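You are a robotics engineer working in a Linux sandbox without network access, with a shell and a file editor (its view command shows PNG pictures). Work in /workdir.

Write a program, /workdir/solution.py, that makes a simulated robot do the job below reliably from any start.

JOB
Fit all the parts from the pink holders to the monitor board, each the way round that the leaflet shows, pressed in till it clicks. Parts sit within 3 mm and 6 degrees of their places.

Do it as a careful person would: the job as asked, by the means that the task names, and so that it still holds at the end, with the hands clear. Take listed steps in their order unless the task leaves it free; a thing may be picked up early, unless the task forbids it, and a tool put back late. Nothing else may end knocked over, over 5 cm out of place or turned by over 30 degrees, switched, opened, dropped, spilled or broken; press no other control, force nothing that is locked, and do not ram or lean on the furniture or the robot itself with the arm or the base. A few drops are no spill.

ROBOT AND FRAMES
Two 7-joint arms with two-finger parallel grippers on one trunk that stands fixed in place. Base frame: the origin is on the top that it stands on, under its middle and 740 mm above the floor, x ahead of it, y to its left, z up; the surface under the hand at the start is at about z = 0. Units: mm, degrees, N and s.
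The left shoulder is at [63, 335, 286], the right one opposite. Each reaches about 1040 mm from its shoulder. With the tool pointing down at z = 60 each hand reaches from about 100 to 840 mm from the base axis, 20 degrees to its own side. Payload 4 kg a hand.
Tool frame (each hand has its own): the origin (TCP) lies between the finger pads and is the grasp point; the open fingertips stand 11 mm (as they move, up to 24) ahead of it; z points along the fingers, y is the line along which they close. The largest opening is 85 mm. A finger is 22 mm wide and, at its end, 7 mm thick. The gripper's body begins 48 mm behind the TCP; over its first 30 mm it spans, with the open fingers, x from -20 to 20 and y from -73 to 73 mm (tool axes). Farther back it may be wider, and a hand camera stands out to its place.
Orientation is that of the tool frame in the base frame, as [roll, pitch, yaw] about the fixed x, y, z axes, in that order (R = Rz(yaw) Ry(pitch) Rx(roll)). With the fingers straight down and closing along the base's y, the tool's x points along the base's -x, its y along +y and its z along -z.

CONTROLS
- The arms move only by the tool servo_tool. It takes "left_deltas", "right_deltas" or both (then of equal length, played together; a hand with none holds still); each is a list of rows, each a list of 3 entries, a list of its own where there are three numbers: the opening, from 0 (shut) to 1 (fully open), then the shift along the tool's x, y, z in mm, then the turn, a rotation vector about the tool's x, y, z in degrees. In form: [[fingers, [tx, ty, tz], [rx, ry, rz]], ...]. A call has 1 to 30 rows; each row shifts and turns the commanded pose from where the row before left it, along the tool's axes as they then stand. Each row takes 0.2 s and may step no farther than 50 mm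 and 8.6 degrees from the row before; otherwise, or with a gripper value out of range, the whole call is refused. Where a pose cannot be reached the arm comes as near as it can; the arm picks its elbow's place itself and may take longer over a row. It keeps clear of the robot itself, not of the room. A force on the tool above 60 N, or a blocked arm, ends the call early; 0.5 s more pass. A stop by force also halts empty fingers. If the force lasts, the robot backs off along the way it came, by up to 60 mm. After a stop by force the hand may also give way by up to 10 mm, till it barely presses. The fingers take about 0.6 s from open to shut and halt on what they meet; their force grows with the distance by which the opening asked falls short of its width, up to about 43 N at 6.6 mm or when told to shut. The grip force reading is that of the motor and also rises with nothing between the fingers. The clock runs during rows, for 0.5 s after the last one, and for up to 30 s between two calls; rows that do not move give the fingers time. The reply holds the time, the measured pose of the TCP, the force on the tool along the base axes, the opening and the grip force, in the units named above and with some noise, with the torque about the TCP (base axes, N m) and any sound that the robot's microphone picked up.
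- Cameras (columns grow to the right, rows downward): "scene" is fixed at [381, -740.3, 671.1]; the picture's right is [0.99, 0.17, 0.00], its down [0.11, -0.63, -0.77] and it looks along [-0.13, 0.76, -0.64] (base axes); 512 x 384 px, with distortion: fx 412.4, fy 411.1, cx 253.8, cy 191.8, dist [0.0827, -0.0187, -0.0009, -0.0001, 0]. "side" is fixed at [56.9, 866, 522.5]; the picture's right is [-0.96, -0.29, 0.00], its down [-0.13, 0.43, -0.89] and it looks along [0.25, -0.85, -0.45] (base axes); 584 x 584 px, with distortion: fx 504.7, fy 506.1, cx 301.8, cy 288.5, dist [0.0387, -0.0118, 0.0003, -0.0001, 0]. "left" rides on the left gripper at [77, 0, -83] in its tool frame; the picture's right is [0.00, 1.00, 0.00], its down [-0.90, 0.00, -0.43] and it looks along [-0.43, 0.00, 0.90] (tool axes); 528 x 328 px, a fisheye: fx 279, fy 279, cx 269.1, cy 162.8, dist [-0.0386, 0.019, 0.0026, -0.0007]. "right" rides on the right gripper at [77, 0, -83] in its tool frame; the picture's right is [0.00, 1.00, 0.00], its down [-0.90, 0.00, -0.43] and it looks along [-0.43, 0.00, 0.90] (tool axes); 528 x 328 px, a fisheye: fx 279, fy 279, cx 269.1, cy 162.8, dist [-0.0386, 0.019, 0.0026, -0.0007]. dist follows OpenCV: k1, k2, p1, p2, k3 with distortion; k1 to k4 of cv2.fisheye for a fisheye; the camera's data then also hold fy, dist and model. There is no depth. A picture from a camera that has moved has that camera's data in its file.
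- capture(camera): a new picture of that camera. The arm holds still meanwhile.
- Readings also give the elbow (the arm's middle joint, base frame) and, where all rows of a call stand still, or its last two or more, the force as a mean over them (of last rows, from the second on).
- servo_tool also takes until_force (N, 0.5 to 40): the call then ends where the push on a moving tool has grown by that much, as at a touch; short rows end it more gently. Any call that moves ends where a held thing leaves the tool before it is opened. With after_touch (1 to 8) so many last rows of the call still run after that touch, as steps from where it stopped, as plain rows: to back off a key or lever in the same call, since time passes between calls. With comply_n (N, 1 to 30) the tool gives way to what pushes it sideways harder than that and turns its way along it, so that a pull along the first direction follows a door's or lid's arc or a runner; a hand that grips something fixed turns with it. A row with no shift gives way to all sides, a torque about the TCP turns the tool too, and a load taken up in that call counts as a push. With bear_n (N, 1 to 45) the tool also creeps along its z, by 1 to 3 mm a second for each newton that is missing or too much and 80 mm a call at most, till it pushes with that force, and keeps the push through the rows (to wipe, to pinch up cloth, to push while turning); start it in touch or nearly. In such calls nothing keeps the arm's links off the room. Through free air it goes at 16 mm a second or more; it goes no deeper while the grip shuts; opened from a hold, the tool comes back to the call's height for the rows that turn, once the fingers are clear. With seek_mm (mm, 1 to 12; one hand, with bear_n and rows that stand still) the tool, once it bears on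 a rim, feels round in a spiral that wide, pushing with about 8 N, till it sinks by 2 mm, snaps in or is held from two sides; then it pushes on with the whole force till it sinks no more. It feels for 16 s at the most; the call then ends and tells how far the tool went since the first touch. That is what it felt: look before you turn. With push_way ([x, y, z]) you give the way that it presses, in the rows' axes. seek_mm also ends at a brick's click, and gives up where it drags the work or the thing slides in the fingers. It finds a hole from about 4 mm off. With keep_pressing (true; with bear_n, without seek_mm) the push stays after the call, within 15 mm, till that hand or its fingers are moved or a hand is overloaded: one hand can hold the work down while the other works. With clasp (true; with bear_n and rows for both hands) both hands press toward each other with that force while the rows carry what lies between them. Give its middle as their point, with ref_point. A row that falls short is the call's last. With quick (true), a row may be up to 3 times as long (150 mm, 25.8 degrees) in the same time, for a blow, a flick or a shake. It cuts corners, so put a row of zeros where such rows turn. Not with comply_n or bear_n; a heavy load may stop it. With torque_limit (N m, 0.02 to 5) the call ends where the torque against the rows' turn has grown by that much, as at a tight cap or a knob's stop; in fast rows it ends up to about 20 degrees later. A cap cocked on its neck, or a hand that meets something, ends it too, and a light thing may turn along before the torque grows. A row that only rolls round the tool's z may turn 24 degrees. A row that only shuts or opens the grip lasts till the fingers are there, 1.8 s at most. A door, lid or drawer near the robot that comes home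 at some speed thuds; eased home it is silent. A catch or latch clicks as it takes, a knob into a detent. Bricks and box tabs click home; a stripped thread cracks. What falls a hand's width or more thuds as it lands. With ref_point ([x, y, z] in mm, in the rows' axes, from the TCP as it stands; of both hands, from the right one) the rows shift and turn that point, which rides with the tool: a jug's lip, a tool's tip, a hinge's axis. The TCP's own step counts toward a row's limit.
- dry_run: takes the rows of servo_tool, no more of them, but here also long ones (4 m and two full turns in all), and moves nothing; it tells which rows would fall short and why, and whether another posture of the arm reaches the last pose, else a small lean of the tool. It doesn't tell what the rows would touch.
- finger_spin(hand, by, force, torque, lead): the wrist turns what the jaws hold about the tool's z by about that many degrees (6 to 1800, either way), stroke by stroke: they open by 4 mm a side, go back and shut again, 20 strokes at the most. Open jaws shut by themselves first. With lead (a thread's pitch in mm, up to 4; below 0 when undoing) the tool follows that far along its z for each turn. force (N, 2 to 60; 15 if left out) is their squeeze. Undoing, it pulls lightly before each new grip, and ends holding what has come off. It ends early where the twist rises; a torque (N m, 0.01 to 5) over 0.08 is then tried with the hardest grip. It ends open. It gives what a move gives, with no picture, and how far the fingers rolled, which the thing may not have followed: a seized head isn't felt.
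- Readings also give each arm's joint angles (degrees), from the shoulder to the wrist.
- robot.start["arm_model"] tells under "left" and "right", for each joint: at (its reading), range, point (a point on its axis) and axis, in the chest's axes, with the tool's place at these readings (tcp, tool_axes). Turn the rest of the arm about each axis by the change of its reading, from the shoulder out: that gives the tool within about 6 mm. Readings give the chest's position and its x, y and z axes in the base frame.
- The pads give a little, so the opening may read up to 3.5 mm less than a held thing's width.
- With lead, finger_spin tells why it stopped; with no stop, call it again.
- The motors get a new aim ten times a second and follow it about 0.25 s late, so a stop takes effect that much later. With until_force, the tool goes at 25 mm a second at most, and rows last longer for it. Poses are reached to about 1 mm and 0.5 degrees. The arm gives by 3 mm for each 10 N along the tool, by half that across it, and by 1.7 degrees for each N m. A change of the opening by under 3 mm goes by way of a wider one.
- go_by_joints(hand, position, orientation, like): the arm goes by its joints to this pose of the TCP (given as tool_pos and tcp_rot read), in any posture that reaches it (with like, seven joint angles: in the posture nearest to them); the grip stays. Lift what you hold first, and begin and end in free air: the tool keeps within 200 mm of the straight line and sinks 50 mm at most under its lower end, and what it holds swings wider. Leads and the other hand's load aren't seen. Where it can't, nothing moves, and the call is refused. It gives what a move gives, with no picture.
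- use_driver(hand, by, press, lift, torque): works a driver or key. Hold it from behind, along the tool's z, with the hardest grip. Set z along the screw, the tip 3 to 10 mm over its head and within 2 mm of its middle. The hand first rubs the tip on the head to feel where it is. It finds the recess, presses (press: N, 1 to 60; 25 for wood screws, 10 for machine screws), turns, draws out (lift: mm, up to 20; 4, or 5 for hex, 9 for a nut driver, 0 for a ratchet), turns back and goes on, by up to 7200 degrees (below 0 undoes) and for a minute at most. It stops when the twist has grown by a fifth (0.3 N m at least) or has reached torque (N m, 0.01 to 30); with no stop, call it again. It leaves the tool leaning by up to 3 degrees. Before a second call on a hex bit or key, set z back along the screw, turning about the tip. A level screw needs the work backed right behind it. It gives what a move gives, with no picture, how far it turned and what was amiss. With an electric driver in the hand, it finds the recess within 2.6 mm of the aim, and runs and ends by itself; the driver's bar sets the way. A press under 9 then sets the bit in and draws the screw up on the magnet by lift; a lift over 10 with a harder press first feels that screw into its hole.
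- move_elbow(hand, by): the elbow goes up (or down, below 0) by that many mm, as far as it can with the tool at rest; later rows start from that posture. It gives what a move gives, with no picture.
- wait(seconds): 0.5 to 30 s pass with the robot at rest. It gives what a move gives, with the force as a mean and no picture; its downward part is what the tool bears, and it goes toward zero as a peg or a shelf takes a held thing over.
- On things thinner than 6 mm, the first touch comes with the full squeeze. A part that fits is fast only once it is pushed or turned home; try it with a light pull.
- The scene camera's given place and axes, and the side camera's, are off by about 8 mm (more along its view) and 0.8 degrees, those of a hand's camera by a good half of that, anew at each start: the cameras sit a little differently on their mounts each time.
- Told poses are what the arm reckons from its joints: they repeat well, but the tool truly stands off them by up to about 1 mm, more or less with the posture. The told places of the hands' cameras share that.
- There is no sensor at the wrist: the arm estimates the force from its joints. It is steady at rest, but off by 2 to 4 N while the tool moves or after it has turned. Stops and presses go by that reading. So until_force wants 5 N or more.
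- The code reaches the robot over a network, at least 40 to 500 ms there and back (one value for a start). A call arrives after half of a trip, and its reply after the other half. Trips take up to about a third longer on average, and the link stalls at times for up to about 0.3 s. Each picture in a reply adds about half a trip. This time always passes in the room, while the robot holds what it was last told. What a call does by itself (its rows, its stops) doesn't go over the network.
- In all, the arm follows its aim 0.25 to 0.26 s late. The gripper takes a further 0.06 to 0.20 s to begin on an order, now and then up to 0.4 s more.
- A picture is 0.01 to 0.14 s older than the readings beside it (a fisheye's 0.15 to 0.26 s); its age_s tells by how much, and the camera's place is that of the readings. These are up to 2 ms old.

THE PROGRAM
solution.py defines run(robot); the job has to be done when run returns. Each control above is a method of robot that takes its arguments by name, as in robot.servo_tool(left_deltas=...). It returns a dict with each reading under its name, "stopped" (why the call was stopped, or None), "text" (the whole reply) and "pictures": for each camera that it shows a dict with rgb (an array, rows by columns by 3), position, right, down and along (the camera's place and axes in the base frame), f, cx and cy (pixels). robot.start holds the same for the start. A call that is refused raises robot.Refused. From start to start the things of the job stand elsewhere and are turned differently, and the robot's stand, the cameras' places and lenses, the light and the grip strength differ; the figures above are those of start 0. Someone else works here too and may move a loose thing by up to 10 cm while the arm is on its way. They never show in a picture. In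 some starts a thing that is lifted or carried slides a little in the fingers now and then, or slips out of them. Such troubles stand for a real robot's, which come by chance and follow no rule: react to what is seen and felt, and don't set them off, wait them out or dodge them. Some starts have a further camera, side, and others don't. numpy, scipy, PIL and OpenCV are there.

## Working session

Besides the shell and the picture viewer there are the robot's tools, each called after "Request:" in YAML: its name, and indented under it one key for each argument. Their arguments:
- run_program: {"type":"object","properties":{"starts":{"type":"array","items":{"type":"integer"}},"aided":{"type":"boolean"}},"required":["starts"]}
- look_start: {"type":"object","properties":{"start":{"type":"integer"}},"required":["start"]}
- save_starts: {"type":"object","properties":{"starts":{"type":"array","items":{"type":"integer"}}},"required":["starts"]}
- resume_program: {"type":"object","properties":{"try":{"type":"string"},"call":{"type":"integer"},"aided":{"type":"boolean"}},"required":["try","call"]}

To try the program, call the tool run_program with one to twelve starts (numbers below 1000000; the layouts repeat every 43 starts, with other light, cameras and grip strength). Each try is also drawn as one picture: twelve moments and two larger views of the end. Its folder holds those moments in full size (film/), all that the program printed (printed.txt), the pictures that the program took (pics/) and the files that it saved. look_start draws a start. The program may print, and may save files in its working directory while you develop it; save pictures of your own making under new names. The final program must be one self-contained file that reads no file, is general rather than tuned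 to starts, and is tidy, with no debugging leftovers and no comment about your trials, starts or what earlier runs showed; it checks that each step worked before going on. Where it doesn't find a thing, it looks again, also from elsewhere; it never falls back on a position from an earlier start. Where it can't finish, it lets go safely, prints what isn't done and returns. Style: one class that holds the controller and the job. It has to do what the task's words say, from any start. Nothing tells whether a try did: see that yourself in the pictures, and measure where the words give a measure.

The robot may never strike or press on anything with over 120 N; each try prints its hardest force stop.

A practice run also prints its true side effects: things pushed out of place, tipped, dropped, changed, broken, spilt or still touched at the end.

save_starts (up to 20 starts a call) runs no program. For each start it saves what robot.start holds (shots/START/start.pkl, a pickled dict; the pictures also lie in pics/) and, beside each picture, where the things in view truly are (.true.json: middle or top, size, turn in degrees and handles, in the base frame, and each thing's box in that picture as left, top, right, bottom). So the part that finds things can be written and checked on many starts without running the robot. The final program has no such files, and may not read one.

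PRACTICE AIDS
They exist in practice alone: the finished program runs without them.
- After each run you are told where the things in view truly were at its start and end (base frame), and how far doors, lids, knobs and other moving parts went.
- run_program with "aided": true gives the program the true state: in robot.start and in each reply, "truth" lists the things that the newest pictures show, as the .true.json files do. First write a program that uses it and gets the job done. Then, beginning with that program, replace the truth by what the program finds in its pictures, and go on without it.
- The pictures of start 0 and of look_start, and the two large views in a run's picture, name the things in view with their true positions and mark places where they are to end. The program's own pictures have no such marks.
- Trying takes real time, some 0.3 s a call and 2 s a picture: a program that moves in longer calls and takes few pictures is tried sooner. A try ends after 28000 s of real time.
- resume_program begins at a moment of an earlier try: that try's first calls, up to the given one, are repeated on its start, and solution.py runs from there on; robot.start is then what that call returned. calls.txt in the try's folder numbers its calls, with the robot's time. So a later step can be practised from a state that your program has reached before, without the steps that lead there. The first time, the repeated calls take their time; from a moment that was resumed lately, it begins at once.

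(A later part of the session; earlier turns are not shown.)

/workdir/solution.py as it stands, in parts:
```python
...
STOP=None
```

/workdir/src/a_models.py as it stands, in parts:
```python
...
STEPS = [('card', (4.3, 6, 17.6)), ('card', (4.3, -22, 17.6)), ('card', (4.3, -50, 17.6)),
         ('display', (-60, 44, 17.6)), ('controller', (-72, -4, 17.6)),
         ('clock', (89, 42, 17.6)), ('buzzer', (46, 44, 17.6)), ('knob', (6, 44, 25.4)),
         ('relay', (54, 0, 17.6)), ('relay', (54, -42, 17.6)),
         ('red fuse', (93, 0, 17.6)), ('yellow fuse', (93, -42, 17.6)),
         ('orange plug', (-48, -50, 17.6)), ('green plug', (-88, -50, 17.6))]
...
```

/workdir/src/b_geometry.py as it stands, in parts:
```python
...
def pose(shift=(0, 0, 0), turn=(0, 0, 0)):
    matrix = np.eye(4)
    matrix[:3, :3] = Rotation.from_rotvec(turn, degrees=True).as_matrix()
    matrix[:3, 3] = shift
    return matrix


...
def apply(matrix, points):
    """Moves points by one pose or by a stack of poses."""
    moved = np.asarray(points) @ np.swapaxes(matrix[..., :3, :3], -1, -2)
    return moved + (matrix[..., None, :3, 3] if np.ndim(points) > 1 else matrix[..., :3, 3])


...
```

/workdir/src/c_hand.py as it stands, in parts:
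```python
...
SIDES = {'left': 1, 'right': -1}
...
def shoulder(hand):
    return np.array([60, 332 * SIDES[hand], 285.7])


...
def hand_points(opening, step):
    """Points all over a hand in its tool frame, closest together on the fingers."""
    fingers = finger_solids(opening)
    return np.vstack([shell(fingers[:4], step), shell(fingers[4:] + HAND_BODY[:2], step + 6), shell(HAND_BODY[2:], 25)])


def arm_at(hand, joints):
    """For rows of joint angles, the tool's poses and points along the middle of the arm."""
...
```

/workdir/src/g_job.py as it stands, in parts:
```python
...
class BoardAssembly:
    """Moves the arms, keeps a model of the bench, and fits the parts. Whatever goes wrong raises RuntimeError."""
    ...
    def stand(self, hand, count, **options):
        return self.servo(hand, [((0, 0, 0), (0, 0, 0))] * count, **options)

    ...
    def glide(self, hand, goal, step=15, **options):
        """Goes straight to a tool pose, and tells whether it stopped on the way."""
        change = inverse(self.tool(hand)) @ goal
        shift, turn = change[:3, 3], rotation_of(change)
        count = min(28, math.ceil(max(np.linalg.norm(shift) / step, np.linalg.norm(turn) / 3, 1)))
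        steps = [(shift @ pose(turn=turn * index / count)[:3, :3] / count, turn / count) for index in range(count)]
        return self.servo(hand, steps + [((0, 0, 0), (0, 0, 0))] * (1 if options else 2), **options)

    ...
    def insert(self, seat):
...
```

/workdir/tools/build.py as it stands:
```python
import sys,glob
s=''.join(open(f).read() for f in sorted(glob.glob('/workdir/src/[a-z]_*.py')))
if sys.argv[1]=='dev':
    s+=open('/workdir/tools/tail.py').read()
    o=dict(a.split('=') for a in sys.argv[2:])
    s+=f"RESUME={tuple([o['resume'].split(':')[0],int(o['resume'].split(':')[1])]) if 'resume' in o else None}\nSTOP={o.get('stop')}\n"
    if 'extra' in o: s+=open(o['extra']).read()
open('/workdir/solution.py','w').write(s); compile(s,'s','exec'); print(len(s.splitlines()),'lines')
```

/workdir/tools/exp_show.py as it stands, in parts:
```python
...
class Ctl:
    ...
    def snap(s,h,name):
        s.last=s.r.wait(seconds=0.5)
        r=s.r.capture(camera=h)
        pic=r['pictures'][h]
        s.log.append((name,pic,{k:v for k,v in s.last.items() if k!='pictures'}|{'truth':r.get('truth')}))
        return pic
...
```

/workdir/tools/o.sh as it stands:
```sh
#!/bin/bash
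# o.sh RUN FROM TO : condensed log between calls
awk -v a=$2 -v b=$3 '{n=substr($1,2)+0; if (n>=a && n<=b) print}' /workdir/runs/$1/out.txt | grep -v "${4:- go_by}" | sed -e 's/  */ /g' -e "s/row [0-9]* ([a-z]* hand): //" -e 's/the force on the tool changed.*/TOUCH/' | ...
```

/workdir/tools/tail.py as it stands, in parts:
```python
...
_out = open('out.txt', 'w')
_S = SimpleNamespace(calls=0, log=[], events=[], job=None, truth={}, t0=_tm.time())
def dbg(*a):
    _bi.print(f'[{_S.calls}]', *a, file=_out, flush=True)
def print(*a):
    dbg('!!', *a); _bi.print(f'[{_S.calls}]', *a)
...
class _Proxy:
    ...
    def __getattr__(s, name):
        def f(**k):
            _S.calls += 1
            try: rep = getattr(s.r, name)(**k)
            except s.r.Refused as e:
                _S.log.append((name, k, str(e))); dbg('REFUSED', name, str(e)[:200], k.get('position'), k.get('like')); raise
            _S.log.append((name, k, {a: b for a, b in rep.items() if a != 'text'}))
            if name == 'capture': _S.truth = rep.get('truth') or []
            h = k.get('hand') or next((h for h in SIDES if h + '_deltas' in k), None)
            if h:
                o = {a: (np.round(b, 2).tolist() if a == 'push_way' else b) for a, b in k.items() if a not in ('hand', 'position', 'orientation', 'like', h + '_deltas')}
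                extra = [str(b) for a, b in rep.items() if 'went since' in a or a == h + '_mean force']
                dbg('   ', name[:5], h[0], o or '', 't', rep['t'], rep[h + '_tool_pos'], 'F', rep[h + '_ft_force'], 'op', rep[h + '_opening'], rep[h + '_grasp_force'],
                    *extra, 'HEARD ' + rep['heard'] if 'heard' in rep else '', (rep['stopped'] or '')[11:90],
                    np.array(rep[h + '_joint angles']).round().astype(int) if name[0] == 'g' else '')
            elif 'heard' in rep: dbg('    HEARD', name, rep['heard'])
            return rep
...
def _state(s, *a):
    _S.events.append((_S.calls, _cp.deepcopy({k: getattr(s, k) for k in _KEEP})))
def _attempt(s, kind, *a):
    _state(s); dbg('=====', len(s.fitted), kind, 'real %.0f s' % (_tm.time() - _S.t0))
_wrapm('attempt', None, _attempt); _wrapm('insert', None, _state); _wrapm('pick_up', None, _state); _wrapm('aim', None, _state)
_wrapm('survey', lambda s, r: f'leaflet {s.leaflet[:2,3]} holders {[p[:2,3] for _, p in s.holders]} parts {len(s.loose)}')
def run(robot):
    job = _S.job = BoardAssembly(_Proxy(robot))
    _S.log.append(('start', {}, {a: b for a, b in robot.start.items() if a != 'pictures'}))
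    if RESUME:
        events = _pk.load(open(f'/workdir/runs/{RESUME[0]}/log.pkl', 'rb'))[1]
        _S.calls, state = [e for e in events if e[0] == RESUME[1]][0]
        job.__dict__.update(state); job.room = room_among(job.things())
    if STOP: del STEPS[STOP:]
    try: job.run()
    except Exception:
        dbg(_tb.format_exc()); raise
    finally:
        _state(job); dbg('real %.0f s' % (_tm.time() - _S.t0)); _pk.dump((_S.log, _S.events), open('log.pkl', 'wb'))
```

```bash
cd /workdir && tools/o.sh 017_start0 319 378; tools/o.sh 017_start0 425 443
```

```text
[319] fit_part buzzer q 1.30 e 0.77 [179.2 121.1 10.3] yaw -79.1 tilt 0 | err [ 0.2 -1.9 -0.7] yaw 69.0 tilt 0 0.5s
[319] choose_grip direct True left cost 1.7 w 22 lean -22.5 tilts 22 23 open 37.0 tip [5.3 0. 8. ] to [399.1 8.7 17.6] 1.1s
[320] servo l t 704.2 [276.5, 179.1, 96.2] F [-0.4, -2.0, -5.1] op 37.6 0.0 [-0.55, -1.58, -5.37] 
[324] track buzzer q 1.33 e 0.70 [178.8 122.3 10.3] yaw 160.9 tilt 0 | err [-0.2 -0.7 -0.7] yaw 69.0 tilt 0 moved [ 0.8 -1. -0. ] [ 0. 0. -0.] 0.1s
[325] servo l {'until_force': 7} t 717.8 [182.8, 120.4, 60.5] F [-1.6, -0.2, -0.1] op 37.6 0.0 
[326] servo l {'until_force': 7} t 720.0 [183.0, 121.9, 30.8] F [1.9, -0.1, 2.5] op 37.6 0.0 
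[327] servo l t 721.8 [183.0, 121.9, 30.8] F [1.7, -0.4, 1.5] op 22.8 16.7 [1.53, -0.59, 1.79] 
[328] servo l t 724.3 [183.2, 121.6, 97.4] F [-0.9, -0.9, -0.2] op 22.8 17.1 [0.12, 0.29, 0.25] 
[332] track buzzer q 1.21 e 0.65 [224.3 79.1 78.9] yaw 119.5 tilt 25 | err [ 0.3 -0.9 -0.1] yaw 27.0 tilt 22 moved [-0.7 -0.8 -0.7] [0.2 2.5 0.1] 0.1s
[332] spin_to_pins [224.3 79.1 78.9] yaw -170.6 tilt 25 | err [ 0.3 -0.9 -0.1] yaw 27.0 tilt 22 0.2s
[332] !! buzzer: the hand has no room to put it there
[335] servo l {'until_force': 7} t 735.7 [178.5, 116.7, 39.9] F [-1.8, 1.2, 2.1] op 22.8 16.7 
[336] servo l {'until_force': 5} t 738.5 [179.4, 115.8, 30.7] F [2.4, -1.0, 3.1] op 22.8 16.9 
[337] servo l t 740.5 [179.5, 115.9, 29.8] F [2.0, -2.2, -0.9] op 36.7 0.0 [2.35, -1.67, 0.13] 
[338] servo l t 743.0 [179.3, 116.8, 92.9] F [1.5, -2.3, -2.0] op 36.7 0.1 [1.53, -1.87, -1.31] 
[338] ===== 6 buzzer real 585 s
[339] servo l t 746.2 [179.2, 116.9, 92.7] F [1.7, -0.9, -1.8] op 85.2 0.0 [1.59, -1.0, -1.65] 
[348] fit_part buzzer q 1.19 e 0.71 [179.8 112.2 8.9] yaw -0.1 tilt 36 | err [ 0.8 -0.8 -0.1] yaw 1.0 tilt 32 0.5s
[348] spot_part buzzer q 1.19 e 0.71 [179.8 112.2 8.9] yaw -0.1 tilt 36 | err [ 0.8 -0.8 -0.1] yaw 1.0 tilt 32 0.8s
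[348] choose_grip direct True right cost 1.7 w 22 lean -22.5 tilts 13 22 open 37.0 tip [1.6 0. 6.5] to [399.1 8.7 17.6] 1.0s
[350] servo r t 768.0 [180.1, -600.0, 319.9] F [-1.2, -1.8, -2.5] op 37.2 0.0 [-0.98, -1.89, -2.48] 
[354] track buzzer q 1.00 e 0.50 [180.4 114. 8.9] yaw -90.1 tilt 36 | err [ 1.4 1. -0.1] yaw 1.0 tilt 32 moved [-1.4 0.6 -1. ] [-0. -0. 0.] 0.1s
[355] servo r {'until_force': 7} t 779.2 [180.5, 110.0, 58.0] F [0.5, 2.0, 0.4] op 37.2 0.0 
[356] servo r {'until_force': 7} t 781.2 [180.1, 109.8, 29.4] F [-2.6, 0.3, 0.4] op 37.2 0.1 
[357] servo r t 783.0 [180.1, 110.1, 29.6] F [-1.7, 1.4, 0.1] op 22.8 19.3 [-2.13, 1.21, 0.03] 
[358] servo r t 785.8 [180.0, 108.9, 99.5] F [-0.9, 0.6, -1.4] op 22.8 19.8 [-0.72, 0.6, -1.51] 
[361] track buzzer q 1.17 e 0.63 [221.4 147.9 79.2] yaw -119.9 tilt 20 | err [ 0.4 -0.1 -0.8] yaw -29.0 tilt 19 moved [ 1.1 -0.6 -0. ] [ 0.3 -2.8 0.1] 0.1s
[361] spin_to_pins [221.4 147.9 79.2] yaw -72.1 tilt 20 | err [ 0.4 -0.1 -0.8] yaw -29.0 tilt 19 0.1s
[364] track buzzer q 1.18 e 0.61 [399. 9.1 76.7] yaw -89.8 tilt 1 | err [ 0. -0.9 -1.3] yaw -45.0 tilt 1 moved [-0. 0. -0.2] [-0.5 -0.5 -0. ] 0.1s
[364] refit_board [355.4 54.8 -1.2] [0.26, -0.04, -0.24] 0.1s
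[365] servo r {'until_force': 7} t 795.6 [405.5, 13.4, 59.5] F [-0.8, 0.3, 0.4] op 22.8 19.3 
[366] servo r t 797.4 [406.0, 13.7, 59.3] F [0.7, 0.5, 1.3] op 22.8 41.5 [0.16, 0.41, 1.43] 
[368] track buzzer q 1.24 e 0.73 [399.6 8.2 39.8] yaw -90.3 tilt 2 | err [ 0.6 -0.8 -0.2] yaw -46.0 tilt 1 moved [-0.1 0.3 0.3] [-1.3 -1. -0.1] 0.1s
[368] refit_board [355. 54.8 -1.5] [-0.1, -0.32, -0.31] 0.1s
[369] servo r t 800.2 [404.3, 13.9, 55.6] F [-1.5, 0.2, 0.2] op 22.8 41.6 [-1.19, 0.38, 0.15] 
[369] seated [404.6 13.9 46.4] off [-0.3 0. 9.2] [-0. -0.1 -0.1]
[370] servo r {'until_force': 6} t 801.8 [404.4, 14.0, 54.7] F [-0.6, 0.4, 3.0] op 22.8 41.4 TOUCH
[371] servo r {'bear_n': 12, 'seek_mm': 3, 'push_way': [0.3, 0.0, 0.95]} t 805.8 [405.2, 14.9, 47.7] F [2.2, 0.9, 0.9] op 22.8 41.8 [0.65, -0.27, 8.53] [0.7, 0.5, -6.8] it sank and bears again, or is 
[371] press False off [0.6 1. 1.3] 5.8s
[372] servo r t 807.0 [404.1, 13.6, 58.5] F [-0.9, 1.2, 0.1] op 22.8 41.2 [0.17, 0.2, 0.01] 
[373] servo r {'until_force': 7} t 808.0 [405.0, 13.8, 57.8] F [2.0, -1.9, 1.5] op 22.8 41.3 
[375] track buzzer q 1.21 e 0.68 [399.1 8.5 38.5] yaw -90.6 tilt 1 | err [ 0.1 -0.5 -0.5] yaw -46.0 tilt 1 moved [0.2 0. 0.3] [-0.2 -0.2 0. ] 0.1s
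[375] refit_board [354.3 54.4 -1.8] [0.1, -0.36, 0.07] 0.1s
[376] servo r t 810.7 [404.1, 13.8, 56.1] F [3.5, -2.3, 0.2] op 22.8 41.6 [3.83, -1.94, -0.07] 
[376] seated [404. 13.9 46.1] off [ 0.1 -0.1 10. ] [-0.3 -0. -0.2]
[377] servo r {'until_force': 6} t 812.4 [404.8, 14.4, 54.8] F [-3.2, -1.5, 1.6] op 22.8 41.7 TOUCH
[378] servo r {'bear_n': 12, 'seek_mm': 3, 'push_way': [0.3, 0.0, 0.95]} t 816.0 [405.2, 15.6, 47.8] F [-0.3, 1.4, 0.8] op 22.8 41.9 [-1.88, 0.05, 7.32] [0.8, 1.1, -6.7] it sank and bears again, or is
[378] press False off [1.2 1.7 1.7] 5.1s
[428] track buzzer q 1.16 e 0.58 [399. 7.2 77.7] yaw 90.7 tilt 1 | err [ 1. -0.8 -0.3] yaw -87.0 tilt 1 moved [-1.4 -1.1 0.2] [ 0.3 -0.6 0.4] 0.1s
[428] refit_board [355.4 53.9 -0.5] [-0.22, -0.32, 0.18] 0.1s
[429] servo l {'until_force': 7} t 910.5 [393.8, 4.7, 58.8] F [0.6, -0.7, -0.1] op 22.8 16.9 
[430] servo l t 912.4 [393.7, 4.9, 58.7] F [0.5, -1.5, 0.0] op 22.8 40.6 [0.59, -0.88, 0.49] 
[432] track buzzer q 1.20 e 0.66 [399.6 8. 39.4] yaw 89.5 tilt 0 | err [ 1.6 -1. -0.6] yaw -88.0 tilt 1 moved [-0.2 0. 0.1] [-0.2 0.4 -0.3] 0.1s
[432] refit_board [355.1 53.9 0.3] [0.03, 0.2, 0.16] 0.1s
[433] servo l t 915.0 [393.3, 4.9, 56.7] F [-0.5, 0.0, 1.7] op 22.8 40.7 [-0.11, 0.05, 1.33] 
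[433] seated [393.3 4.7 47.4] off [0. 0.2 9.3] [-0.3 -0.4 0.1]
[434] servo l {'until_force': 6} t 917.0 [393.5, 4.3, 54.6] F [2.0, -1.0, 0.8] op 22.8 40.9 TOUCH
[435] servo l {'bear_n': 12, 'seek_mm': 3, 'push_way': [0.53, 0.01, 0.85]} t 923.7 [391.6, 4.4, 53.4] F [-1.4, -1.7, -1.1] op 22.8 40.5 [-0.65, 0.54, 6.49] [-2.0, 0.7, -0.6] it sank and bears again, o
[435] press False off [-1.7 -0.3 6. ] 9.1s
[436] servo l t 924.9 [392.9, 4.5, 59.4] F [1.1, -0.7, -1.5] op 22.8 40.8 [1.78, -0.76, -1.23] 
[437] servo l {'until_force': 7} t 925.9 [393.7, 4.6, 59.6] F [0.1, -1.4, 0.5] op 22.8 40.7 
[439] track buzzer q 1.22 e 0.67 [399.6 8.1 40.4] yaw 90.3 tilt 0 | err [ 0.6 -0.9 0.4] yaw -87.0 tilt 1 moved [0. 0.1 0. ] [ 0.1 0.3 -0.1] 0.2s
[439] refit_board [354. 54.2 0.4] [0.04, 0.15, -0.05] 0.1s
[440] servo l t 928.6 [392.2, 4.7, 56.7] F [0.4, -1.6, -0.2] op 22.8 41.0 [0.08, -1.27, 0.86] 
[440] seated [392. 4.7 47.4] off [ 0.2 -0. 9.3] [-0.2 -0.3 -0.1]
[441] servo l {'until_force': 6} t 930.1 [392.0, 5.0, 55.4] F [-0.3, 1.8, 2.6] op 22.8 40.6 TOUCH
[442] servo l {'bear_n': 12, 'seek_mm': 3, 'push_way': [0.53, 0.0, 0.84]} t 938.0 [390.8, 5.3, 48.9] F [-0.8, 1.5, -0.4] op 22.8 40.8 [-2.75, 1.23, 8.84] [-1.1, 0.8, -5.7] HEARD snap it sank and bears
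[442] press True off [-1.2 0.6 1.5] 11.5s
[443] servo l t 940.1 [390.9, 5.3, 49.7] F [-1.9, 0.6, 0.8] op 27.2 0.1 [-1.87, 0.99, 1.4] 
```

```bash
cd /workdir && cat > tools/t_ref.py <<'E'
import sys; sys.path.insert(0,'/workdir/tools')
from dev import *
np.set_printoptions(precision=0,suppress=True,linewidth=200)
def segd(P,a,b):
    a,b=np.array(a,float),np.array(b,float); t=np.clip((P-a)@(b-a)/((b-a)@(b-a)),0,1); return np.linalg.norm(P-a-t[...,None]*(b-a),axis=-1)
rows=[]
for run in sys.argv[1:]:
    L,E=pickle.load(open(f'/workdir/runs/{run}/log.pkl','rb'))
    last=None
    for i,(n,k,r) in enumerate(L):
        if n=='go_by_joints':
            h=k['hand']; j0=np.array(last[h+'_joint angles']); j1=np.array(k['like']); o=[x for x in SIDES if x!=h][0]
            T,arm=arm_at(h,np.linspace(j0,j1,40)); p=T[:,:3,3]
            wrist=arm[:,-1]; hand=wrist[:,None]+np.linspace(0,1,8)[:,None]*(p-wrist)[:,None]
            up=shoulder(h)+np.linspace(0,1,8)[:,None]*(arm[:,0]-shoulder(h))[:,None]
            allp=np.concatenate([up,arm,hand],1)
            To,ao=arm_at(o,last[o+'_joint angles'])
            dother=min(segd(allp,shoulder(o),ao[0,0]).min(),segd(allp,ao[0,0],ao[0,-1]).min(),segd(allp,ao[0,-1],To[0,:3,3]).min())
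            dcol=segd(allp,shoulder(o)*[1,1,0],shoulder(o)).min(); down=segd(hand,shoulder(h)*[1,1,0],shoulder(h)).min()
            dpole=segd(allp,(0,0,0),(0,0,286)).min(); dch=segd(np.concatenate([arm,hand],1),(0,-300,286),(0,300,286)).min()
            dev=segd(p,p[0],p[-1]+1e-3).max(); dev2=np.linalg.norm(p-np.linspace(p[0],p[-1],40),axis=1).max(); sink=min(p[0,2],p[-1,2])-p[:,2].min()
            got=0 if isinstance(r,str) else np.abs(np.array(r[h+'_joint angles'])-j1).max()
            rows.append((isinstance(r,str),run[-7:],i,h[0],dother,dcol,down,dpole,dch,dev,dev2,sink,p[:,2].min(),np.abs(j1-j0).max(),got,j0,j1))
        if not isinstance(r,str) and 'left_joint angles' in r: last=r
print('ref run i h other col own pole chest dev dev2 sink minz gap got')
for r in rows:
    if r[0] or r[4]<150 or r[7]<130 or r[9]>130 or r[11]>22 or r[14]>10: print(*r[:4],np.array(r[4:15]),r[15],r[16])
print(len(rows))
E
python3 tools/t_ref.py 017_start0 017_start30 | cut -c1-190
```

```text
ref run i h other col own pole chest dev dev2 sink minz gap got
False _start0 1 r [375. 533. 296. 337. 352. 132. 134.   0. 320.  86.  19.] [ 20.  11. -22.  88.   4.  81. 139.] [-66.  -2.  -0. 106.   0.  76.  66.]
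False _start0 19 l [645. 664. 296. 337. 352.  82.  83.   0. 280.  58.  13.] [  -8.   11.  -30.  101.    7.   70. -136.] [ -66.   -2.    0.  106.    0.   76. -114.]
False _start0 49 r [479. 561. 296. 308. 352. 142. 147.   0. 225.  47.   6.] [  51.   39.   23.   74.    7.   83. -144.] [  10.   -5.   70.  106.    5.   76. -121.]
False _start0 50 l [505. 505. 294. 335. 350. 155. 157.   0. 140.  81.   2.] [ -53.   -2.   13.  106.    0.   76. -114.] [  28.   24.  -17.  111.   10.   46. -141.]
False _start0 218 l [549. 547. 296. 337. 352. 142. 147.   0.  83.  76.  11.] [ 10.  32. -33. 119.  27.  38. 119.] [-66.  -2.   0. 106.   0.  76. 111.]
False _start0 274 r [381. 381. 278. 148. 143.  89. 143.  12.  93.  96.  28.] [ 67.  41. -10. 134. -78. -57.   8.] [-14.  11.   0. 130.   0.  39. 104.]
False _start0 288 l [317. 319. 280. 247. 238. 138. 156.   0.  99.  87.   1.] [-18.   5.  -3. 124.   0.  51. 104.] [ 59.  43. -11. 109. -70. -33.  17.]
True _start0 295 l [298. 300. 455. 247. 234.  52. 112.   1.  98.  77.   0.] [ 62.  44.  -9. 105. -74. -32.  20.] [ 36.  36. -12.  99.   3.  40.  43.]
True _start0 296 l [298. 300. 455. 247. 234.  60.  70.   0. 101.  60.   0.] [ 62.  44.  -9. 105. -74. -32.  20.] [ 42.  37. -12. 100. -14.  24.  35.]
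False _start0 351 r [517. 530. 296. 337. 351. 153. 159.   0. 157.  87.   1.] [-57.  -2.   9. 106.   0.  76. 111.] [ 25.  22. -18. 112.  18.  40.  24.]
False _start0 480 r [149. 149. 513. 198.  82.   5.   5.   0. 101.  15.   2.] [  70.   46.   -9.   77.    8.   58. -114.] [  81.   40.  -11.   89.    9.   51. -129.]
False _start0 483 r [139. 138. 511. 197.  83.   6.   6.   0. 100. 102.   1.] [  82.   40.  -10.   90.    8.   51. -128.] [ 72.  49. -10.  70.   8.  62. -26.]
False _start0 562 r [133. 132. 305. 244. 164.  57.  59.   0.  93. 155.   1.] [ 74.  17.  42. 125. -16.  43.  69.] [ 75.  50. -10.  70.   8.  61. -85.]
False _start0 568 r [135. 134. 590. 243. 167.   0.   0.   0.  89.   6.   1.] [ 75.  50.  -9.  71.   8.  60. -85.] [ 74.  51. -10.  69.   8.  61. -79.]
False _start0 571 r [125. 125. 522. 201.  68.  10.  10.   9.  79.  63.   3.] [ 73.  51. -10.  69.   9.  61. -80.] [  66.   48.  -41.   88.   35.   57. -143.]
False _start0 574 r [126. 130. 521. 205.  68.  18.  20.   6.  76. 104.   1.] [  68.   48.  -38.   88.   33.   56. -141.] [ 80.  49.   0.  70.  -0.  70. -37.]
False _start0 575 r [145. 146. 538. 222. 163.   2.   2.   0.  88.  86.   0.] [ 79.  49.  -1.  71.   0.  70. -37.] [76. 56.  0. 58.  0. 66. 48.]
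True _start0 594 l [162. 161. 289. 131.   2.  24.  46.   0.  88.  66.   0.] [  84.   21.   57.  126.  -25.   46. -100.] [ 103.   61.    0.   87.   41.   88. -158.]
True _start0 595 l [160. 160. 302. 131.  11.  11.  27.   0.  88.  46.   0.] [  84.   21.   57.  126.  -25.   46. -100.] [ 122.   66.   33.   87.   19.   76. -138.]
True _start0 597 l [162. 161. 297. 131.   5.  14.  19.   0.  88.  30.   0.] [  91.   38.   25.  107.   12.   69. -132.] [ 103.   61.    0.   87.   41.   88. -158.]
True _start0 599 l [164. 164. 369. 131.   9.   2.   2.   0.  88.  10.   0.] [ 103.   54.   10.   93.   32.   83. -148.] [ 103.   61.    0.   87.   41.   88. -158.]
True _start0 600 l [164. 164. 369. 134.   9.   0.   0.   0. 123.   3.   0.] [ 103.   54.   10.   93.   32.   83. -148.] [ 105.   56.    9.   90.   35.   85. -150.]
True _start0 601 l [164. 164. 369. 133.   9.   1.   1.   0. 117.   7.   0.] [ 103.   54.   10.   93.   32.   83. -148.] [ 110.   58.   18.   90.   28.   82. -144.]
False _start0 602 l [158. 158. 145. 139.   9.  57.  99.   0.  88.  73.  20.] [ 103.   54.   10.   93.   32.   83. -148.] [  30.   59.   26.  113.  -23.   83. -162.]
True _start0 626 r [252. 157. 314. 282. 288. 166. 168.   0.  89.  94.   0.] [ 52.  55.  -3. 101.  80. -50. -27.] [  5.  19. -44. 124.  19.  43.  28.]
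True _start0 628 r [384. 356. 314. 312. 300. 110. 113.   0. 108.  72.   0.] [ 42.  48. -12.  96.  82. -17. -54.] [ 20.  16. -25. 124.  10.  41. -51.]
True _start0 629 r [384. 356. 314. 312. 300.  99. 104.   0. 108.  63.   0.] [ 42.  48. -12.  96.  82. -17. -54.] [  5.  19. -44. 124.  19.  43. -62.]
True _start0 630 r [384. 356. 314. 312. 300.  74.  84.   0. 108.  67.   0.] [ 42.  48. -12.  96.  82. -17. -54.] [-10.  28. -68. 124.  35.  50.  10.]
True _start0 632 r [380. 357. 314. 313. 300. 105. 111.   0. 124.  69.   0.] [ 41.  46. -12.  96.  88. -17. -60.] [  5.  19. -44. 124.  19.  43. -62.]
True _start0 633 r [380. 357. 314. 313. 300.  93. 102.   0. 124.  63.   0.] [ 41.  46. -12.  96.  88. -17. -60.] [ -4.  23. -58. 124.  28.  46. -71.]
True _start0 634 r [205. 205. 499. 241. 186.  25.  31.   3. 112.  57.   0.] [ 41.  46. -12.  96.  88. -17. -60.] [ 65.  43. -22.  94.  67.  40. -93.]
True _start0 637 r [158. 157. 480. 128.  19.   7.   8.   0.  89.  33.   0.] [  87.   46.   -9.   95.   64.   57. -121.] [ 102.   57.   -9.   95.   66.   77. -154.]
True _start0 639 r [170. 165. 480. 128.  14.   2.   2.   0.  89.  18.   0.] [  94.   50.   -9.   95.   64.   67. -135.] [ 102.   57.   -9.   95.   66.   77. -154.]
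True _start0 641 r [187. 175. 480. 128.  31.   0.   0.   0.  89.  11.   0.] [  98.   52.   -8.   95.   64.   72. -143.] [ 102.   57.   -9.   95.   66.   77. -154.]
True _start0 643 r [190. 178. 480. 128.  33.   0.   0.   0.  89.  10.   0.] [  99.   51.   -8.   96.   64.   74. -144.] [ 102.   57.   -9.   95.   66.   77. -154.]
True _start0 645 r [192. 181. 480. 128.  35.   0.   0.   0.  89.   9.   0.] [ 100.   51.   -8.   96.   64.   75. -145.] [ 102.   57.   -9.   95.   66.   77. -154.]
True _start0 646 r [192. 181. 480. 129.  35.   0.   0.   0.  89.   9.   0.] [ 100.   51.   -8.   96.   64.   75. -145.] [ 102.   57.   -9.   95.   66.   78. -154.]
True _start0 647 r [192. 181. 479. 141.  35.   0.   1.   0. 121.   8.   0.] [ 100.   51.   -8.   96.   64.   75. -145.] [ 105.   51.    0.   95.   58.   72. -142.]
True _start0 648 r [192. 181. 476. 136.  35.  11.  17.   1.  88.  34.   0.] [ 100.   51.   -8.   96.   64.   75. -145.] [ 123.   60.   26.   95.   42.   57. -138.]
True _start0 650 r [187. 180. 480. 129.  26.   1.   1.   0.  89.  10.   0.] [ 100.   49.   -8.   96.   63.   76. -144.] [ 102.   57.   -9.   95.   66.   78. -154.]
True _start0 652 r [189. 181. 480. 129.  27.   1.   1.   0.  89.   9.   0.] [ 100.   49.   -9.   96.   64.   77. -145.] [ 102.   57.   -9.   95.   66.   78. -154.]
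True _start0 654 r [185. 181. 480. 129.  11.   1.   1.   0.  89.  10.   0.] [ 100.   48.   -9.   95.   63.   78. -143.] [ 102.   57.   -9.   95.   66.   78. -154.]
True _start0 655 r [185. 181. 480. 129.  11.   1.   1.   0.  89.  10.   0.] [ 100.   48.   -9.   95.   63.   78. -143.] [ 102.   57.   -9.   95.   66.   78. -154.]
True _start0 657 r [187. 181. 480. 129.  16.   1.   1.   0.  89.  10.   0.] [ 100.   48.   -9.   95.   63.   78. -144.] [ 102.   57.   -9.   95.   66.   78. -154.]
True _start0 659 r [188. 181. 480. 129.  21.   1.   1.   0.  89.   9.   0.] [ 101.   49.   -8.   95.   63.   78. -145.] [ 102.   57.   -9.   95.   66.   78. -154.]
True _start0 660 r [188. 182. 480. 148.  21.   0.   0.   0. 150.   3.   0.] [ 101.   49.   -8.   95.   63.   78. -145.] [ 101.   49.  -10.   95.   63.   81. -147.]
True _start0 661 r [188. 182. 478. 149.  21.   0.   1.   0. 139.   8.   0.] [ 101.   49.   -8.   95.   63.   78. -145.] [ 106.   50.    0.   95.   58.   74. -142.]
True _start0 662 r [188. 182. 475. 141.  21.  10.  18.   0.  89.  35.   0.] [ 101.   49.   -8.   95.   63.   78. -145.] [ 123.   60.   26.   95.   42.   57. -138.]
True _start0 663 r [188. 181. 480. 129.  21.   1.   1.   0.  89.   9.   0.] [ 101.   49.   -8.   95.   63.   78. -145.] [ 102.   57.   -9.   95.   66.   78. -154.]
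True _start0 664 r [188. 182. 480. 148.  21.   0.   0.   0. 150.   3.   0.] [ 101.   49.   -8.   95.   63.   78. -145.] [ 101.   49.  -10.   95.   63.   81. -147.]
True _start0 665 r [188. 182. 478. 149.  21.   0.   1.   0. 139.   8.   0.] [ 101.   49.   -8.   95.   63.   78. -145.] [ 106.   50.    0.   95.   58.   74. -142.]
True _start0 666 r [188. 182. 475. 141.  21.  10.  18.   0.  89.  35.   0.] [ 101.   49.   -8.   95.   63.   78. -145.] [ 123.   60.   26.   95.   42.   57. -138.]
True _start0 667 r [188. 182. 476. 146.  21.   1.   4.   0. 120.  18.   0.] [ 101.   49.   -8.   95.   63.   78. -145.] [ 112.   53.    9.   95.   52.   69. -140.]
False _start0 668 r [188. 182. 479. 118.  21.   4.   7.   0.  89.  34.   3.] [ 101.   49.   -8.   95.   63.   78. -145.] [  83.   65.  -42.   95.   83.  102. -161.]
False _start0 674 r [196. 182. 422. 117.  11.  14.  14.   0.  80.  26.   3.] [  85.   65.  -39.   94.   81.   99. -160.] [  66.   45.  -44.  102.   55.   75. -137.]
True _start0 686 r [194. 186. 312. 123.   2.  34.  73.   0.  88. 115.   0.] [ 40.  15.   1. 125.  -0.  40. -39.] [ 102.   57.   -9.   95.   66.   77. -154.]
True _start0 688 r [193. 186. 421. 125.   7.   7.   8.   0.  88.  29.   0.] [  84.   45.  -11.  102.   51.   71. -125.] [ 102.   57.   -9.   95.   66.   77. -154.]
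False _start0 689 r [193. 195. 421. 129.  14.   4.   5.   0. 109.  20.   1.] [  84.   45.  -11.  102.   51.   71. -125.] [  97.   52.  -10.   97.   62.   76. -145.]
True _start0 690 r [203. 186. 466. 127.  35.   1.   1.   0.  88.   9.   0.] [  98.   52.   -8.   97.   61.   76. -145.] [ 102.   57.   -9.   95.   66.   77. -154.]
False _start0 691 r [201. 193. 466. 129.  34.   0.   0.   0. 108.   2.   2.] [  98.   52.   -8.   97.   61.   76. -145.] [  98.   51.  -10.   97.   62.   77. -146.]
True _start0 692 r [200. 186. 470. 127.  33.   1.   1.   0.  88.   9.   0.] [  99.   51.   -8.   97.   61.   76. -145.] [ 102.   57.   -9.   95.   66.   77. -154.]
True _start0 693 r [200. 192. 467. 134.  33.   1.   1.   0. 116.   8.   0.] [  99.   51.   -8.   97.   61.   76. -145.] [ 105.   52.    0.   96.   57.   72. -142.]
True _start0 694 r [200. 186. 467. 131.  33.  17.  17.   3.  86.  34.   0.] [  99.   51.   -8.   97.   61.   76. -145.] [ 123.   59.   26.   95.   43.   56. -138.]
False _start0 696 r [295. 314. 296. 278. 265. 137. 147.   0. 248.  67.   6.] [  77.   35.   13.   99.   47.   77. -137.] [  10.   -5.   70.  106.    5.   76. -121.]
False start30 21 l [664. 664. 296. 337. 352.  82.  83.   0. 280.  57.  13.] [  -8.   11.  -30.  101.    7.   70. -136.] [ -66.   -2.    0.  106.    0.   76. -114.]
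False start30 52 r [479. 561. 296. 308. 352. 142. 147.   0. 227.  47.   5.] [  51.   39.   23.   74.    7.   83. -144.] [  10.   -5.   70.  106.    5.   76. -121.]
False start30 53 l [504. 504. 295. 335. 350. 155. 158.   0. 140.  81.   2.] [ -53.   -2.   13.  106.    0.   76. -114.] [  28.   24.  -17.  112.   10.   46. -141.]
False start30 223 l [137. 136. 581. 240. 178.   1.   1.   0.  93.  87.   0.] [ 69.  48. -10.  73.   9.  59. -77.] [74. 51. -9. 67.  8. 63.  9.]
False start30 226 l [140. 138. 605. 236. 180.   9.   9.   0.  92.  26.   1.] [ 74.  51. -10.  67.   9.  62.   9.] [63. 63.  0. 41.  0. 76. 30.]
True start30 237 l [197. 172. 508. 205. 251. 155. 168.   1.  93.  94.   0.] [  73.   64.    2.   38.   -2.   78. -151.] [  51.   43.  -22.   94.  -88.  -16. -124.]
True start30 239 l [195. 181. 413. 239. 246.  97. 173.   0.  93.  98.   0.] [  68.   56.   -0.   56.  -33.   50. -143.] [  74.   36.   13.  113. -131.  -26. -108.]
True start30 240 l [199. 181. 413. 239. 246. 110. 175.   0.  93.  94.   0.] [  68.   56.   -0.   56.  -33.   50. -143.] [  47.   37.  -25.  113. -108.  -45. -126.]
True start30 242 l [265. 264. 413. 249. 246.  44.  52.   0.  93.  54.   0.] [  65.   45.   -0.   84.  -76.   10. -135.] [  47.   37.  -25.  113. -108.  -45. -126.]
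False start30 271 l [447. 448. 235. 228. 233. 169. 169.   0.  93. 105.   1.] [   6.   -7.   66.  107.    7.   76. -121.] [ 41.  29. -15. 123.   3.  50. -16.]
False start30 370 l [394. 394. 238. 126.  83.  17.  20.   4.  99.  42.   2.] [  65.   27.   16.  116.  -12.   38. -126.] [  62.   15.  -26.  140.   15.   27. -156.]
False start30 373 l [338. 338. 240. 110.  85.   7.  15.   6.  95.  38.   2.] [  64.   16.  -24.  140.   15.   27. -155.] [  38.   34.  -57.  123.   42.   45. -117.]
False start30 377 l [507. 514. 296. 337. 334. 124. 127.   0. 147.  79.  10.] [  13.   25.  -40.  116.   29.   54. -112.] [ -66.   -2.    0.  106.    0.   76. -114.]
False start30 379 r [627. 663. 288. 337. 343.  16.  17.   2. 316.  63.  11.] [  8.  -8.  68. 107.   8.  76. 147.] [ 50.   5.  79. 104.   5.  70.  85.]
False start30 380 r [277. 278. 332. 216. 198. 171. 171.   0.  91. 174.   1.] [ 42.   0.  68. 105.  10.  71.  80.] [ 89.  36.  25. 104. -21.  44. -94.]
False start30 471 l [482. 481. 296. 323. 314. 144. 145.   0. 264.  83.  16.] [  17.   12.  -34.  104.    7.   67. -134.] [ -66.   -2.    0.  106.    0.   76. -114.]
False start30 481 r [487. 491. 269. 266. 235.  12.  13.   0. 257.  51.  13.] [ 22.   8.  -0. 107.  -0.  64. -94.] [  50.   -2.    0.  117.    0.   65. -146.]
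385
```

```bash
cd /workdir && cat > tools/t_ref2.py <<'E'
import sys; sys.path.insert(0,'/workdir/tools')
from dev import *
from scipy.spatial.transform import Slerp
np.set_printoptions(precision=0,suppress=True,linewidth=200)
rows=[]
for run in sys.argv[1:]:
    L,E=pickle.load(open(f'/workdir/runs/{run}/log.pkl','rb'))
    last=None
    for i,(n,k,r) in enumerate(L):
        if n=='go_by_joints':
            h=k['hand']; j0=np.array(last[h+'_joint angles']); j1=np.array(k['like'])
            T,arm=arm_at(h,np.linspace(j0,j1,40)); R=Rotation.from_matrix(T[:,:3,:3]); s=Slerp([0,1],R[[0,-1]])(np.linspace(0,1,40))
            od=np.degrees((R*s.inv()).magnitude()).max(); tilt=np.degrees(np.arccos(-T[:,2,2])); 
            P=apply(T,hand_points(40,12))[...,2].min(1)
            held=last[h+'_grasp_force']>3
            if j1[0]<95 and (isinstance(r,str) or (j0[5]*j1[5]<0) or (held and (abs(j0[4]-j1[4])>40 or tilt.max()-max(tilt[0],tilt[-1])>3))):
                print(isinstance(r,str),run[-7:],i,h[0],'held',int(held),'od %.0f'%od,'tilt',np.array([tilt[0],tilt.max(),tilt[-1]]),'low',np.array([P[0],P.min(),P[-1]]),j0,j1,'' if isinstance(r,str) else np.array(r[h+'_joint angles']))
        if not isinstance(r,str) and 'left_joint angles' in r: last=r
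E
python3 tools/t_ref2.py 017_start0 017_start30 | sed 's/\. / /g; s/\.\]/]/g; s/  */ /g'
```

```text
False _start0 175 l held 1 od 7 tilt [0 6 0] low [ 69 69 122] [ -3 38 0 96 -0 46 108] [-66 21 -66 130 28 45 -19] [-64 23 -63 128 30 45 -19]
False _start0 176 l held 1 od 5 tilt [0 5 0] low [118 69 69] [-64 23 -63 128 30 45 -19] [ 32 30 0 112 -0 38 -122] [ 32 30 1 112 -1 38 -121]
False _start0 242 r held 1 od 178 tilt [15 15 0] low [ 64 64 122] [ 22 37 -39 114 57 42 81] [-14 11 0 130 0 39 14] [-16 11 -2 130 0 39 14]
False _start0 269 r held 1 od 5 tilt [ 0 52 52] low [122 69 84] [-12 11 3 130 -1 39 106] [ 66 41 -12 134 -79 -58 9] [ 67 41 -10 134 -78 -57 8]
False _start0 274 r held 1 od 4 tilt [52 52 0] low [ 82 66 122] [ 67 41 -10 134 -78 -57 8] [-14 11 0 130 0 39 104] [ 3 24 -6 122 -26 26 76]
False _start0 288 l held 0 od 13 tilt [ 0 45 45] low [177 67 67] [-18 5 -3 124 0 51 104] [ 59 43 -11 109 -70 -33 17] [ 59 44 -10 109 -69 -32 16]
True _start0 295 l held 1 od 11 tilt [45 45 8] low [69 69 76] [ 62 44 -9 105 -74 -32 20] [ 36 36 -12 99 3 40 43] 
True _start0 296 l held 1 od 7 tilt [45 45 25] low [69 69 90] [ 62 44 -9 105 -74 -32 20] [ 42 37 -12 100 -14 24 35] 
False _start0 297 l held 1 od 3 tilt [45 45 37] low [69 69 87] [ 62 44 -9 105 -74 -32 20] [ 41 41 -23 102 -33 10 29] [ 41 42 -23 101 -35 10 32]
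False _start0 562 r held 1 od 8 tilt [0 6 0] low [125 70 70] [ 74 17 42 125 -16 43 69] [ 75 50 -10 70 8 61 -85] [ 76 50 -8 71 7 60 -85]
False _start0 602 l held 1 od 2 tilt [60 65 65] low [103 69 69] [ 103 54 10 93 32 83 -148] [ 30 59 26 113 -23 83 -162] [ 50 57 24 109 -9 82 -160]
False _start0 618 r held 0 od 25 tilt [24 60 60] low [81 64 83] [70 54 0 61 17 45 40] [ 55 53 0 101 80 -51 -30] [ 53 53 -3 101 81 -50 -30]
True _start0 626 r held 1 od 23 tilt [60 60 0] low [ 68 68 122] [ 52 55 -3 101 80 -50 -27] [ 5 19 -44 124 19 43 28] 
True _start0 628 r held 1 od 10 tilt [47 47 0] low [ 83 83 122] [ 42 48 -12 96 82 -17 -54] [ 20 16 -25 124 10 41 -51] 
True _start0 629 r held 1 od 9 tilt [47 47 0] low [ 83 83 122] [ 42 48 -12 96 82 -17 -54] [ 5 19 -44 124 19 43 -62] 
True _start0 630 r held 1 od 15 tilt [47 47 0] low [ 83 83 122] [ 42 48 -12 96 82 -17 -54] [-10 28 -68 124 35 50 10] 
True _start0 632 r held 1 od 10 tilt [47 47 0] low [100 100 122] [ 41 46 -12 96 88 -17 -60] [ 5 19 -44 124 19 43 -62] 
True _start0 633 r held 1 od 10 tilt [47 47 0] low [100 100 122] [ 41 46 -12 96 88 -17 -60] [ -4 23 -58 124 28 46 -71] 
True _start0 634 r held 1 od 1 tilt [47 47 33] low [100 87 89] [ 41 46 -12 96 88 -17 -60] [ 65 43 -22 94 67 40 -93] 
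False _start0 635 r held 1 od 1 tilt [47 47 33] low [100 87 88] [ 41 46 -12 96 88 -17 -60] [ 71 42 -11 94 61 36 -86] [ 72 42 -9 94 60 34 -85]
True start30 237 l held 1 od 29 tilt [ 1 53 44] low [ 71 68 119] [ 73 64 2 38 -2 78 -151] [ 51 43 -22 94 -88 -16 -124] 
True start30 239 l held 1 od 23 tilt [33 48 30] low [107 68 68] [ 68 56 -0 56 -33 50 -143] [ 74 36 13 113 -131 -26 -108] 
True start30 240 l held 1 od 25 tilt [33 50 30] low [107 68 68] [ 68 56 -0 56 -33 50 -143] [ 47 37 -25 113 -108 -45 -126] 
False start30 241 l held 1 od 6 tilt [33 50 49] low [107 107 148] [ 68 56 -0 56 -33 50 -143] [ 65 45 0 84 -77 10 -134] [ 65 45 -0 84 -76 10 -135]
True start30 242 l held 1 od 7 tilt [49 49 30] low [148 68 68] [ 65 45 -0 84 -76 10 -135] [ 47 37 -25 113 -108 -45 -126] 
False start30 243 l held 1 od 2 tilt [49 49 40] low [148 111 111] [ 65 45 -0 84 -76 10 -135] [ 56 40 -12 98 -99 -17 -123] [ 56 40 -11 98 -99 -17 -123]
False start30 256 l held 0 od 20 tilt [29 nan nan] low [ 64 64 122] [ 48 37 -22 113 -109 -42 -125] [ 75 19 44 124 -19 43 -108] [ 75 18 44 126 -18 43 -109]/workdir/tools/t_ref2.py:13: RuntimeWarning: invalid value encountered in arccos
  od=np.degrees((R*s.inv()).magnitude()).max(); tilt=np.degrees(np.arccos(-T[:,2,2]));
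```

```bash
cd /workdir
python3 - <<'E'
p='/workdir/tools/tail.py'; s=open(p).read()
s=s.replace("""    if STOP: del STEPS[STOP:]
    try: job.run()
""","""    if FIRST: STEPS[:] = [STEPS[i] for i in FIRST] + [s for i, s in enumerate(STEPS) if i not in FIRST]
    try: job.run()
    except StopIteration: pass
""")
s=s.replace("""def _attempt(s, kind, *a):
""","""def _attempt(s, kind, *a):
    if STOP and len(s.fitted) >= STOP: raise StopIteration
""")
s=s.replace("""            try: rep = getattr(s.r, name)(**k)
""","""            t0 = _tm.time()
            try: rep = getattr(s.r, name)(**k)
""")
s=s.replace("""            if name == 'capture': _S.truth""","""            e = _S.spent.setdefault(name, [0, 0]); e[0] += 1; e[1] = round(e[1] + _tm.time() - t0, 1)
            if name == 'capture': _S.truth""")
s=s.replace("truth={}, t0","truth={}, spent={}, t0").replace("_state(job); dbg('real %.0f s' % (_tm.time() - _S.t0));","_state(job); dbg('real %.0f s' % (_tm.time() - _S.t0), _S.spent);")
open(p,'w').write(s)
p='/workdir/tools/build.py'; s=open(p).read()
s=s.replace("""\\nSTOP={o.get('stop')}\\n\"""","""\\nSTOP={o.get('stop')}\\nFIRST=[{o.get('first','')}]\\n\"""")
open(p,'w').write(s)
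E
cat > x/press.py <<'E'
def _press(self, seated):
    hand, self.sounds = self.held.hand, ''
    down = (-seated[2, :3]).tolist()
    dbg('seated', seated[:3,3])
    self.glide(hand, pose((0, 0, -1.5)) @ seated, 1, until_force=6)
    for f in (4, 6, 8, 10, 12, 14, 16, 19, 22):
        if 'snap' in self.sounds: return True
        self.stand(hand, 10, bear_n=f, push_way=down)
    return 'snap' in self.sounds
BoardAssembly.press=_press
E
python3 tools/build.py dev resume=017_start30:74 extra=x/press.py first=8,9,12,13 stop=4
python3 - <<'E'
import pickle
L,E=pickle.load(open('/workdir/runs/017_start30/log.pkl','rb'))
print([e[0] for e in E][:8]); print([(n,list(r.get('pictures',{})), len(r.get('truth') or [])) for n,k,r in L[78:90]])
E
```

```text
1773 lines
[0, 74, 84, 85, 89, 96, 106, 114]
[('go_by_joints', [], 16), ('wait', [], 16), ('capture', ['right'], 16), ('servo_tool', [], 16), ('servo_tool', [], 16), ('servo_tool', [], 16), ('servo_tool', [], 16), ('go_by_joints', [], 16), ('wait', [], 16), ('capture', ['right'], 16), ('servo_tool', [], 16), ('servo_tool', [], 16)]
```

Request:
resume_program:
  try: "017_start30"
  call: 74
  aided: true

```text
start 30: the program ran to its end; ended at 496 s after 152 calls; force stops 0; side effects: none; picture: runs/018_start30/film.png
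truly, at the start (base frame, mm): cell sensing card middle [332.0, 314.0, 26.0], turned -88.0 degrees; cell sensing card middle [433.0, -218.0, 26.0], turned 86.0 degrees; cell sensing card middle [371.0, -214.0, 26.0], turned -94.0 degrees; purple controller module middle [465.0, 409.0, 9.0], turned -102.0 degrees; display module middle [286.0, 397.0, 10.0], turned -179.0 degrees; red clock module middle [269.0, -327.0, 8.0], turned 170.0 degrees; round black buzzer middle [181.0, 138.0, 11.0], turned -76.0 degrees; silver knob middle [172.0, -40.0, 9.0], turned -91.0 degrees; blue relay middle [470.0, 36.0, 17.0], turned 131.0 degrees; blue relay middle [196.0, 90.0, 17.0], turned 139.0 degrees; red blade fuse middle [174.0, 323.0, 2.0], turned 99.0 degrees; yellow blade fuse middle [291.0, -236.0, 7.0], turned 101.0 degrees; green terminal plug middle [177.0, 8.0, 12.0], turned -110.0 degrees; orange terminal plug middle [468.0, 145.0, 12.0], turned -3.0 degrees; monitor main board middle [355.0, 55.0, 19.0], turned -90.0 degrees; door lever middle [772.0, 712.0, 281.0], turned to -0.0 degrees (shut 0.0, open 40.0)
truly, at the end (base frame, mm): cell sensing card middle [332.0, 314.0, 26.0], turned -88.0 degrees; cell sensing card middle [433.0, -218.0, 26.0], turned 86.0 degrees; cell sensing card middle [371.0, -214.0, 26.0], turned -94.0 degrees; purple controller module middle [465.0, 409.0, 9.0], turned -102.0 degrees; display module middle [286.0, 397.0, 10.0], turned -179.0 degrees; red clock module middle [269.0, -327.0, 8.0], turned 170.0 degrees; round black buzzer middle [181.0, 138.0, 11.0], turned -76.0 degrees; silver knob middle [172.0, -40.0, 9.0], turned -91.0 degrees; blue relay middle [355.0, 1.0, 34.0], turned -91.0 degrees; blue relay middle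 [313.0, 1.0, 34.0], turned -90.0 degrees; red blade fuse middle [174.0, 323.0, 2.0], turned 99.0 degrees; yellow blade fuse middle [291.0, -236.0, 7.0], turned 101.0 degrees; green terminal plug middle [305.0, 143.0, 29.0], turned -90.0 degrees; orange terminal plug middle [305.0, 103.0, 28.0], turned 90.0 degrees; monitor main board middle [355.0, 55.0, 19.0], turned -90.0 degrees; pink parts holder middle [363.0, 275.0, 8.0], turned -88.0 degrees
truly, parts that move: door lever turns from 0 (shut) to 40 (open) degrees: -0 at the start, -0 to -0 on the way, -0 at the end
```

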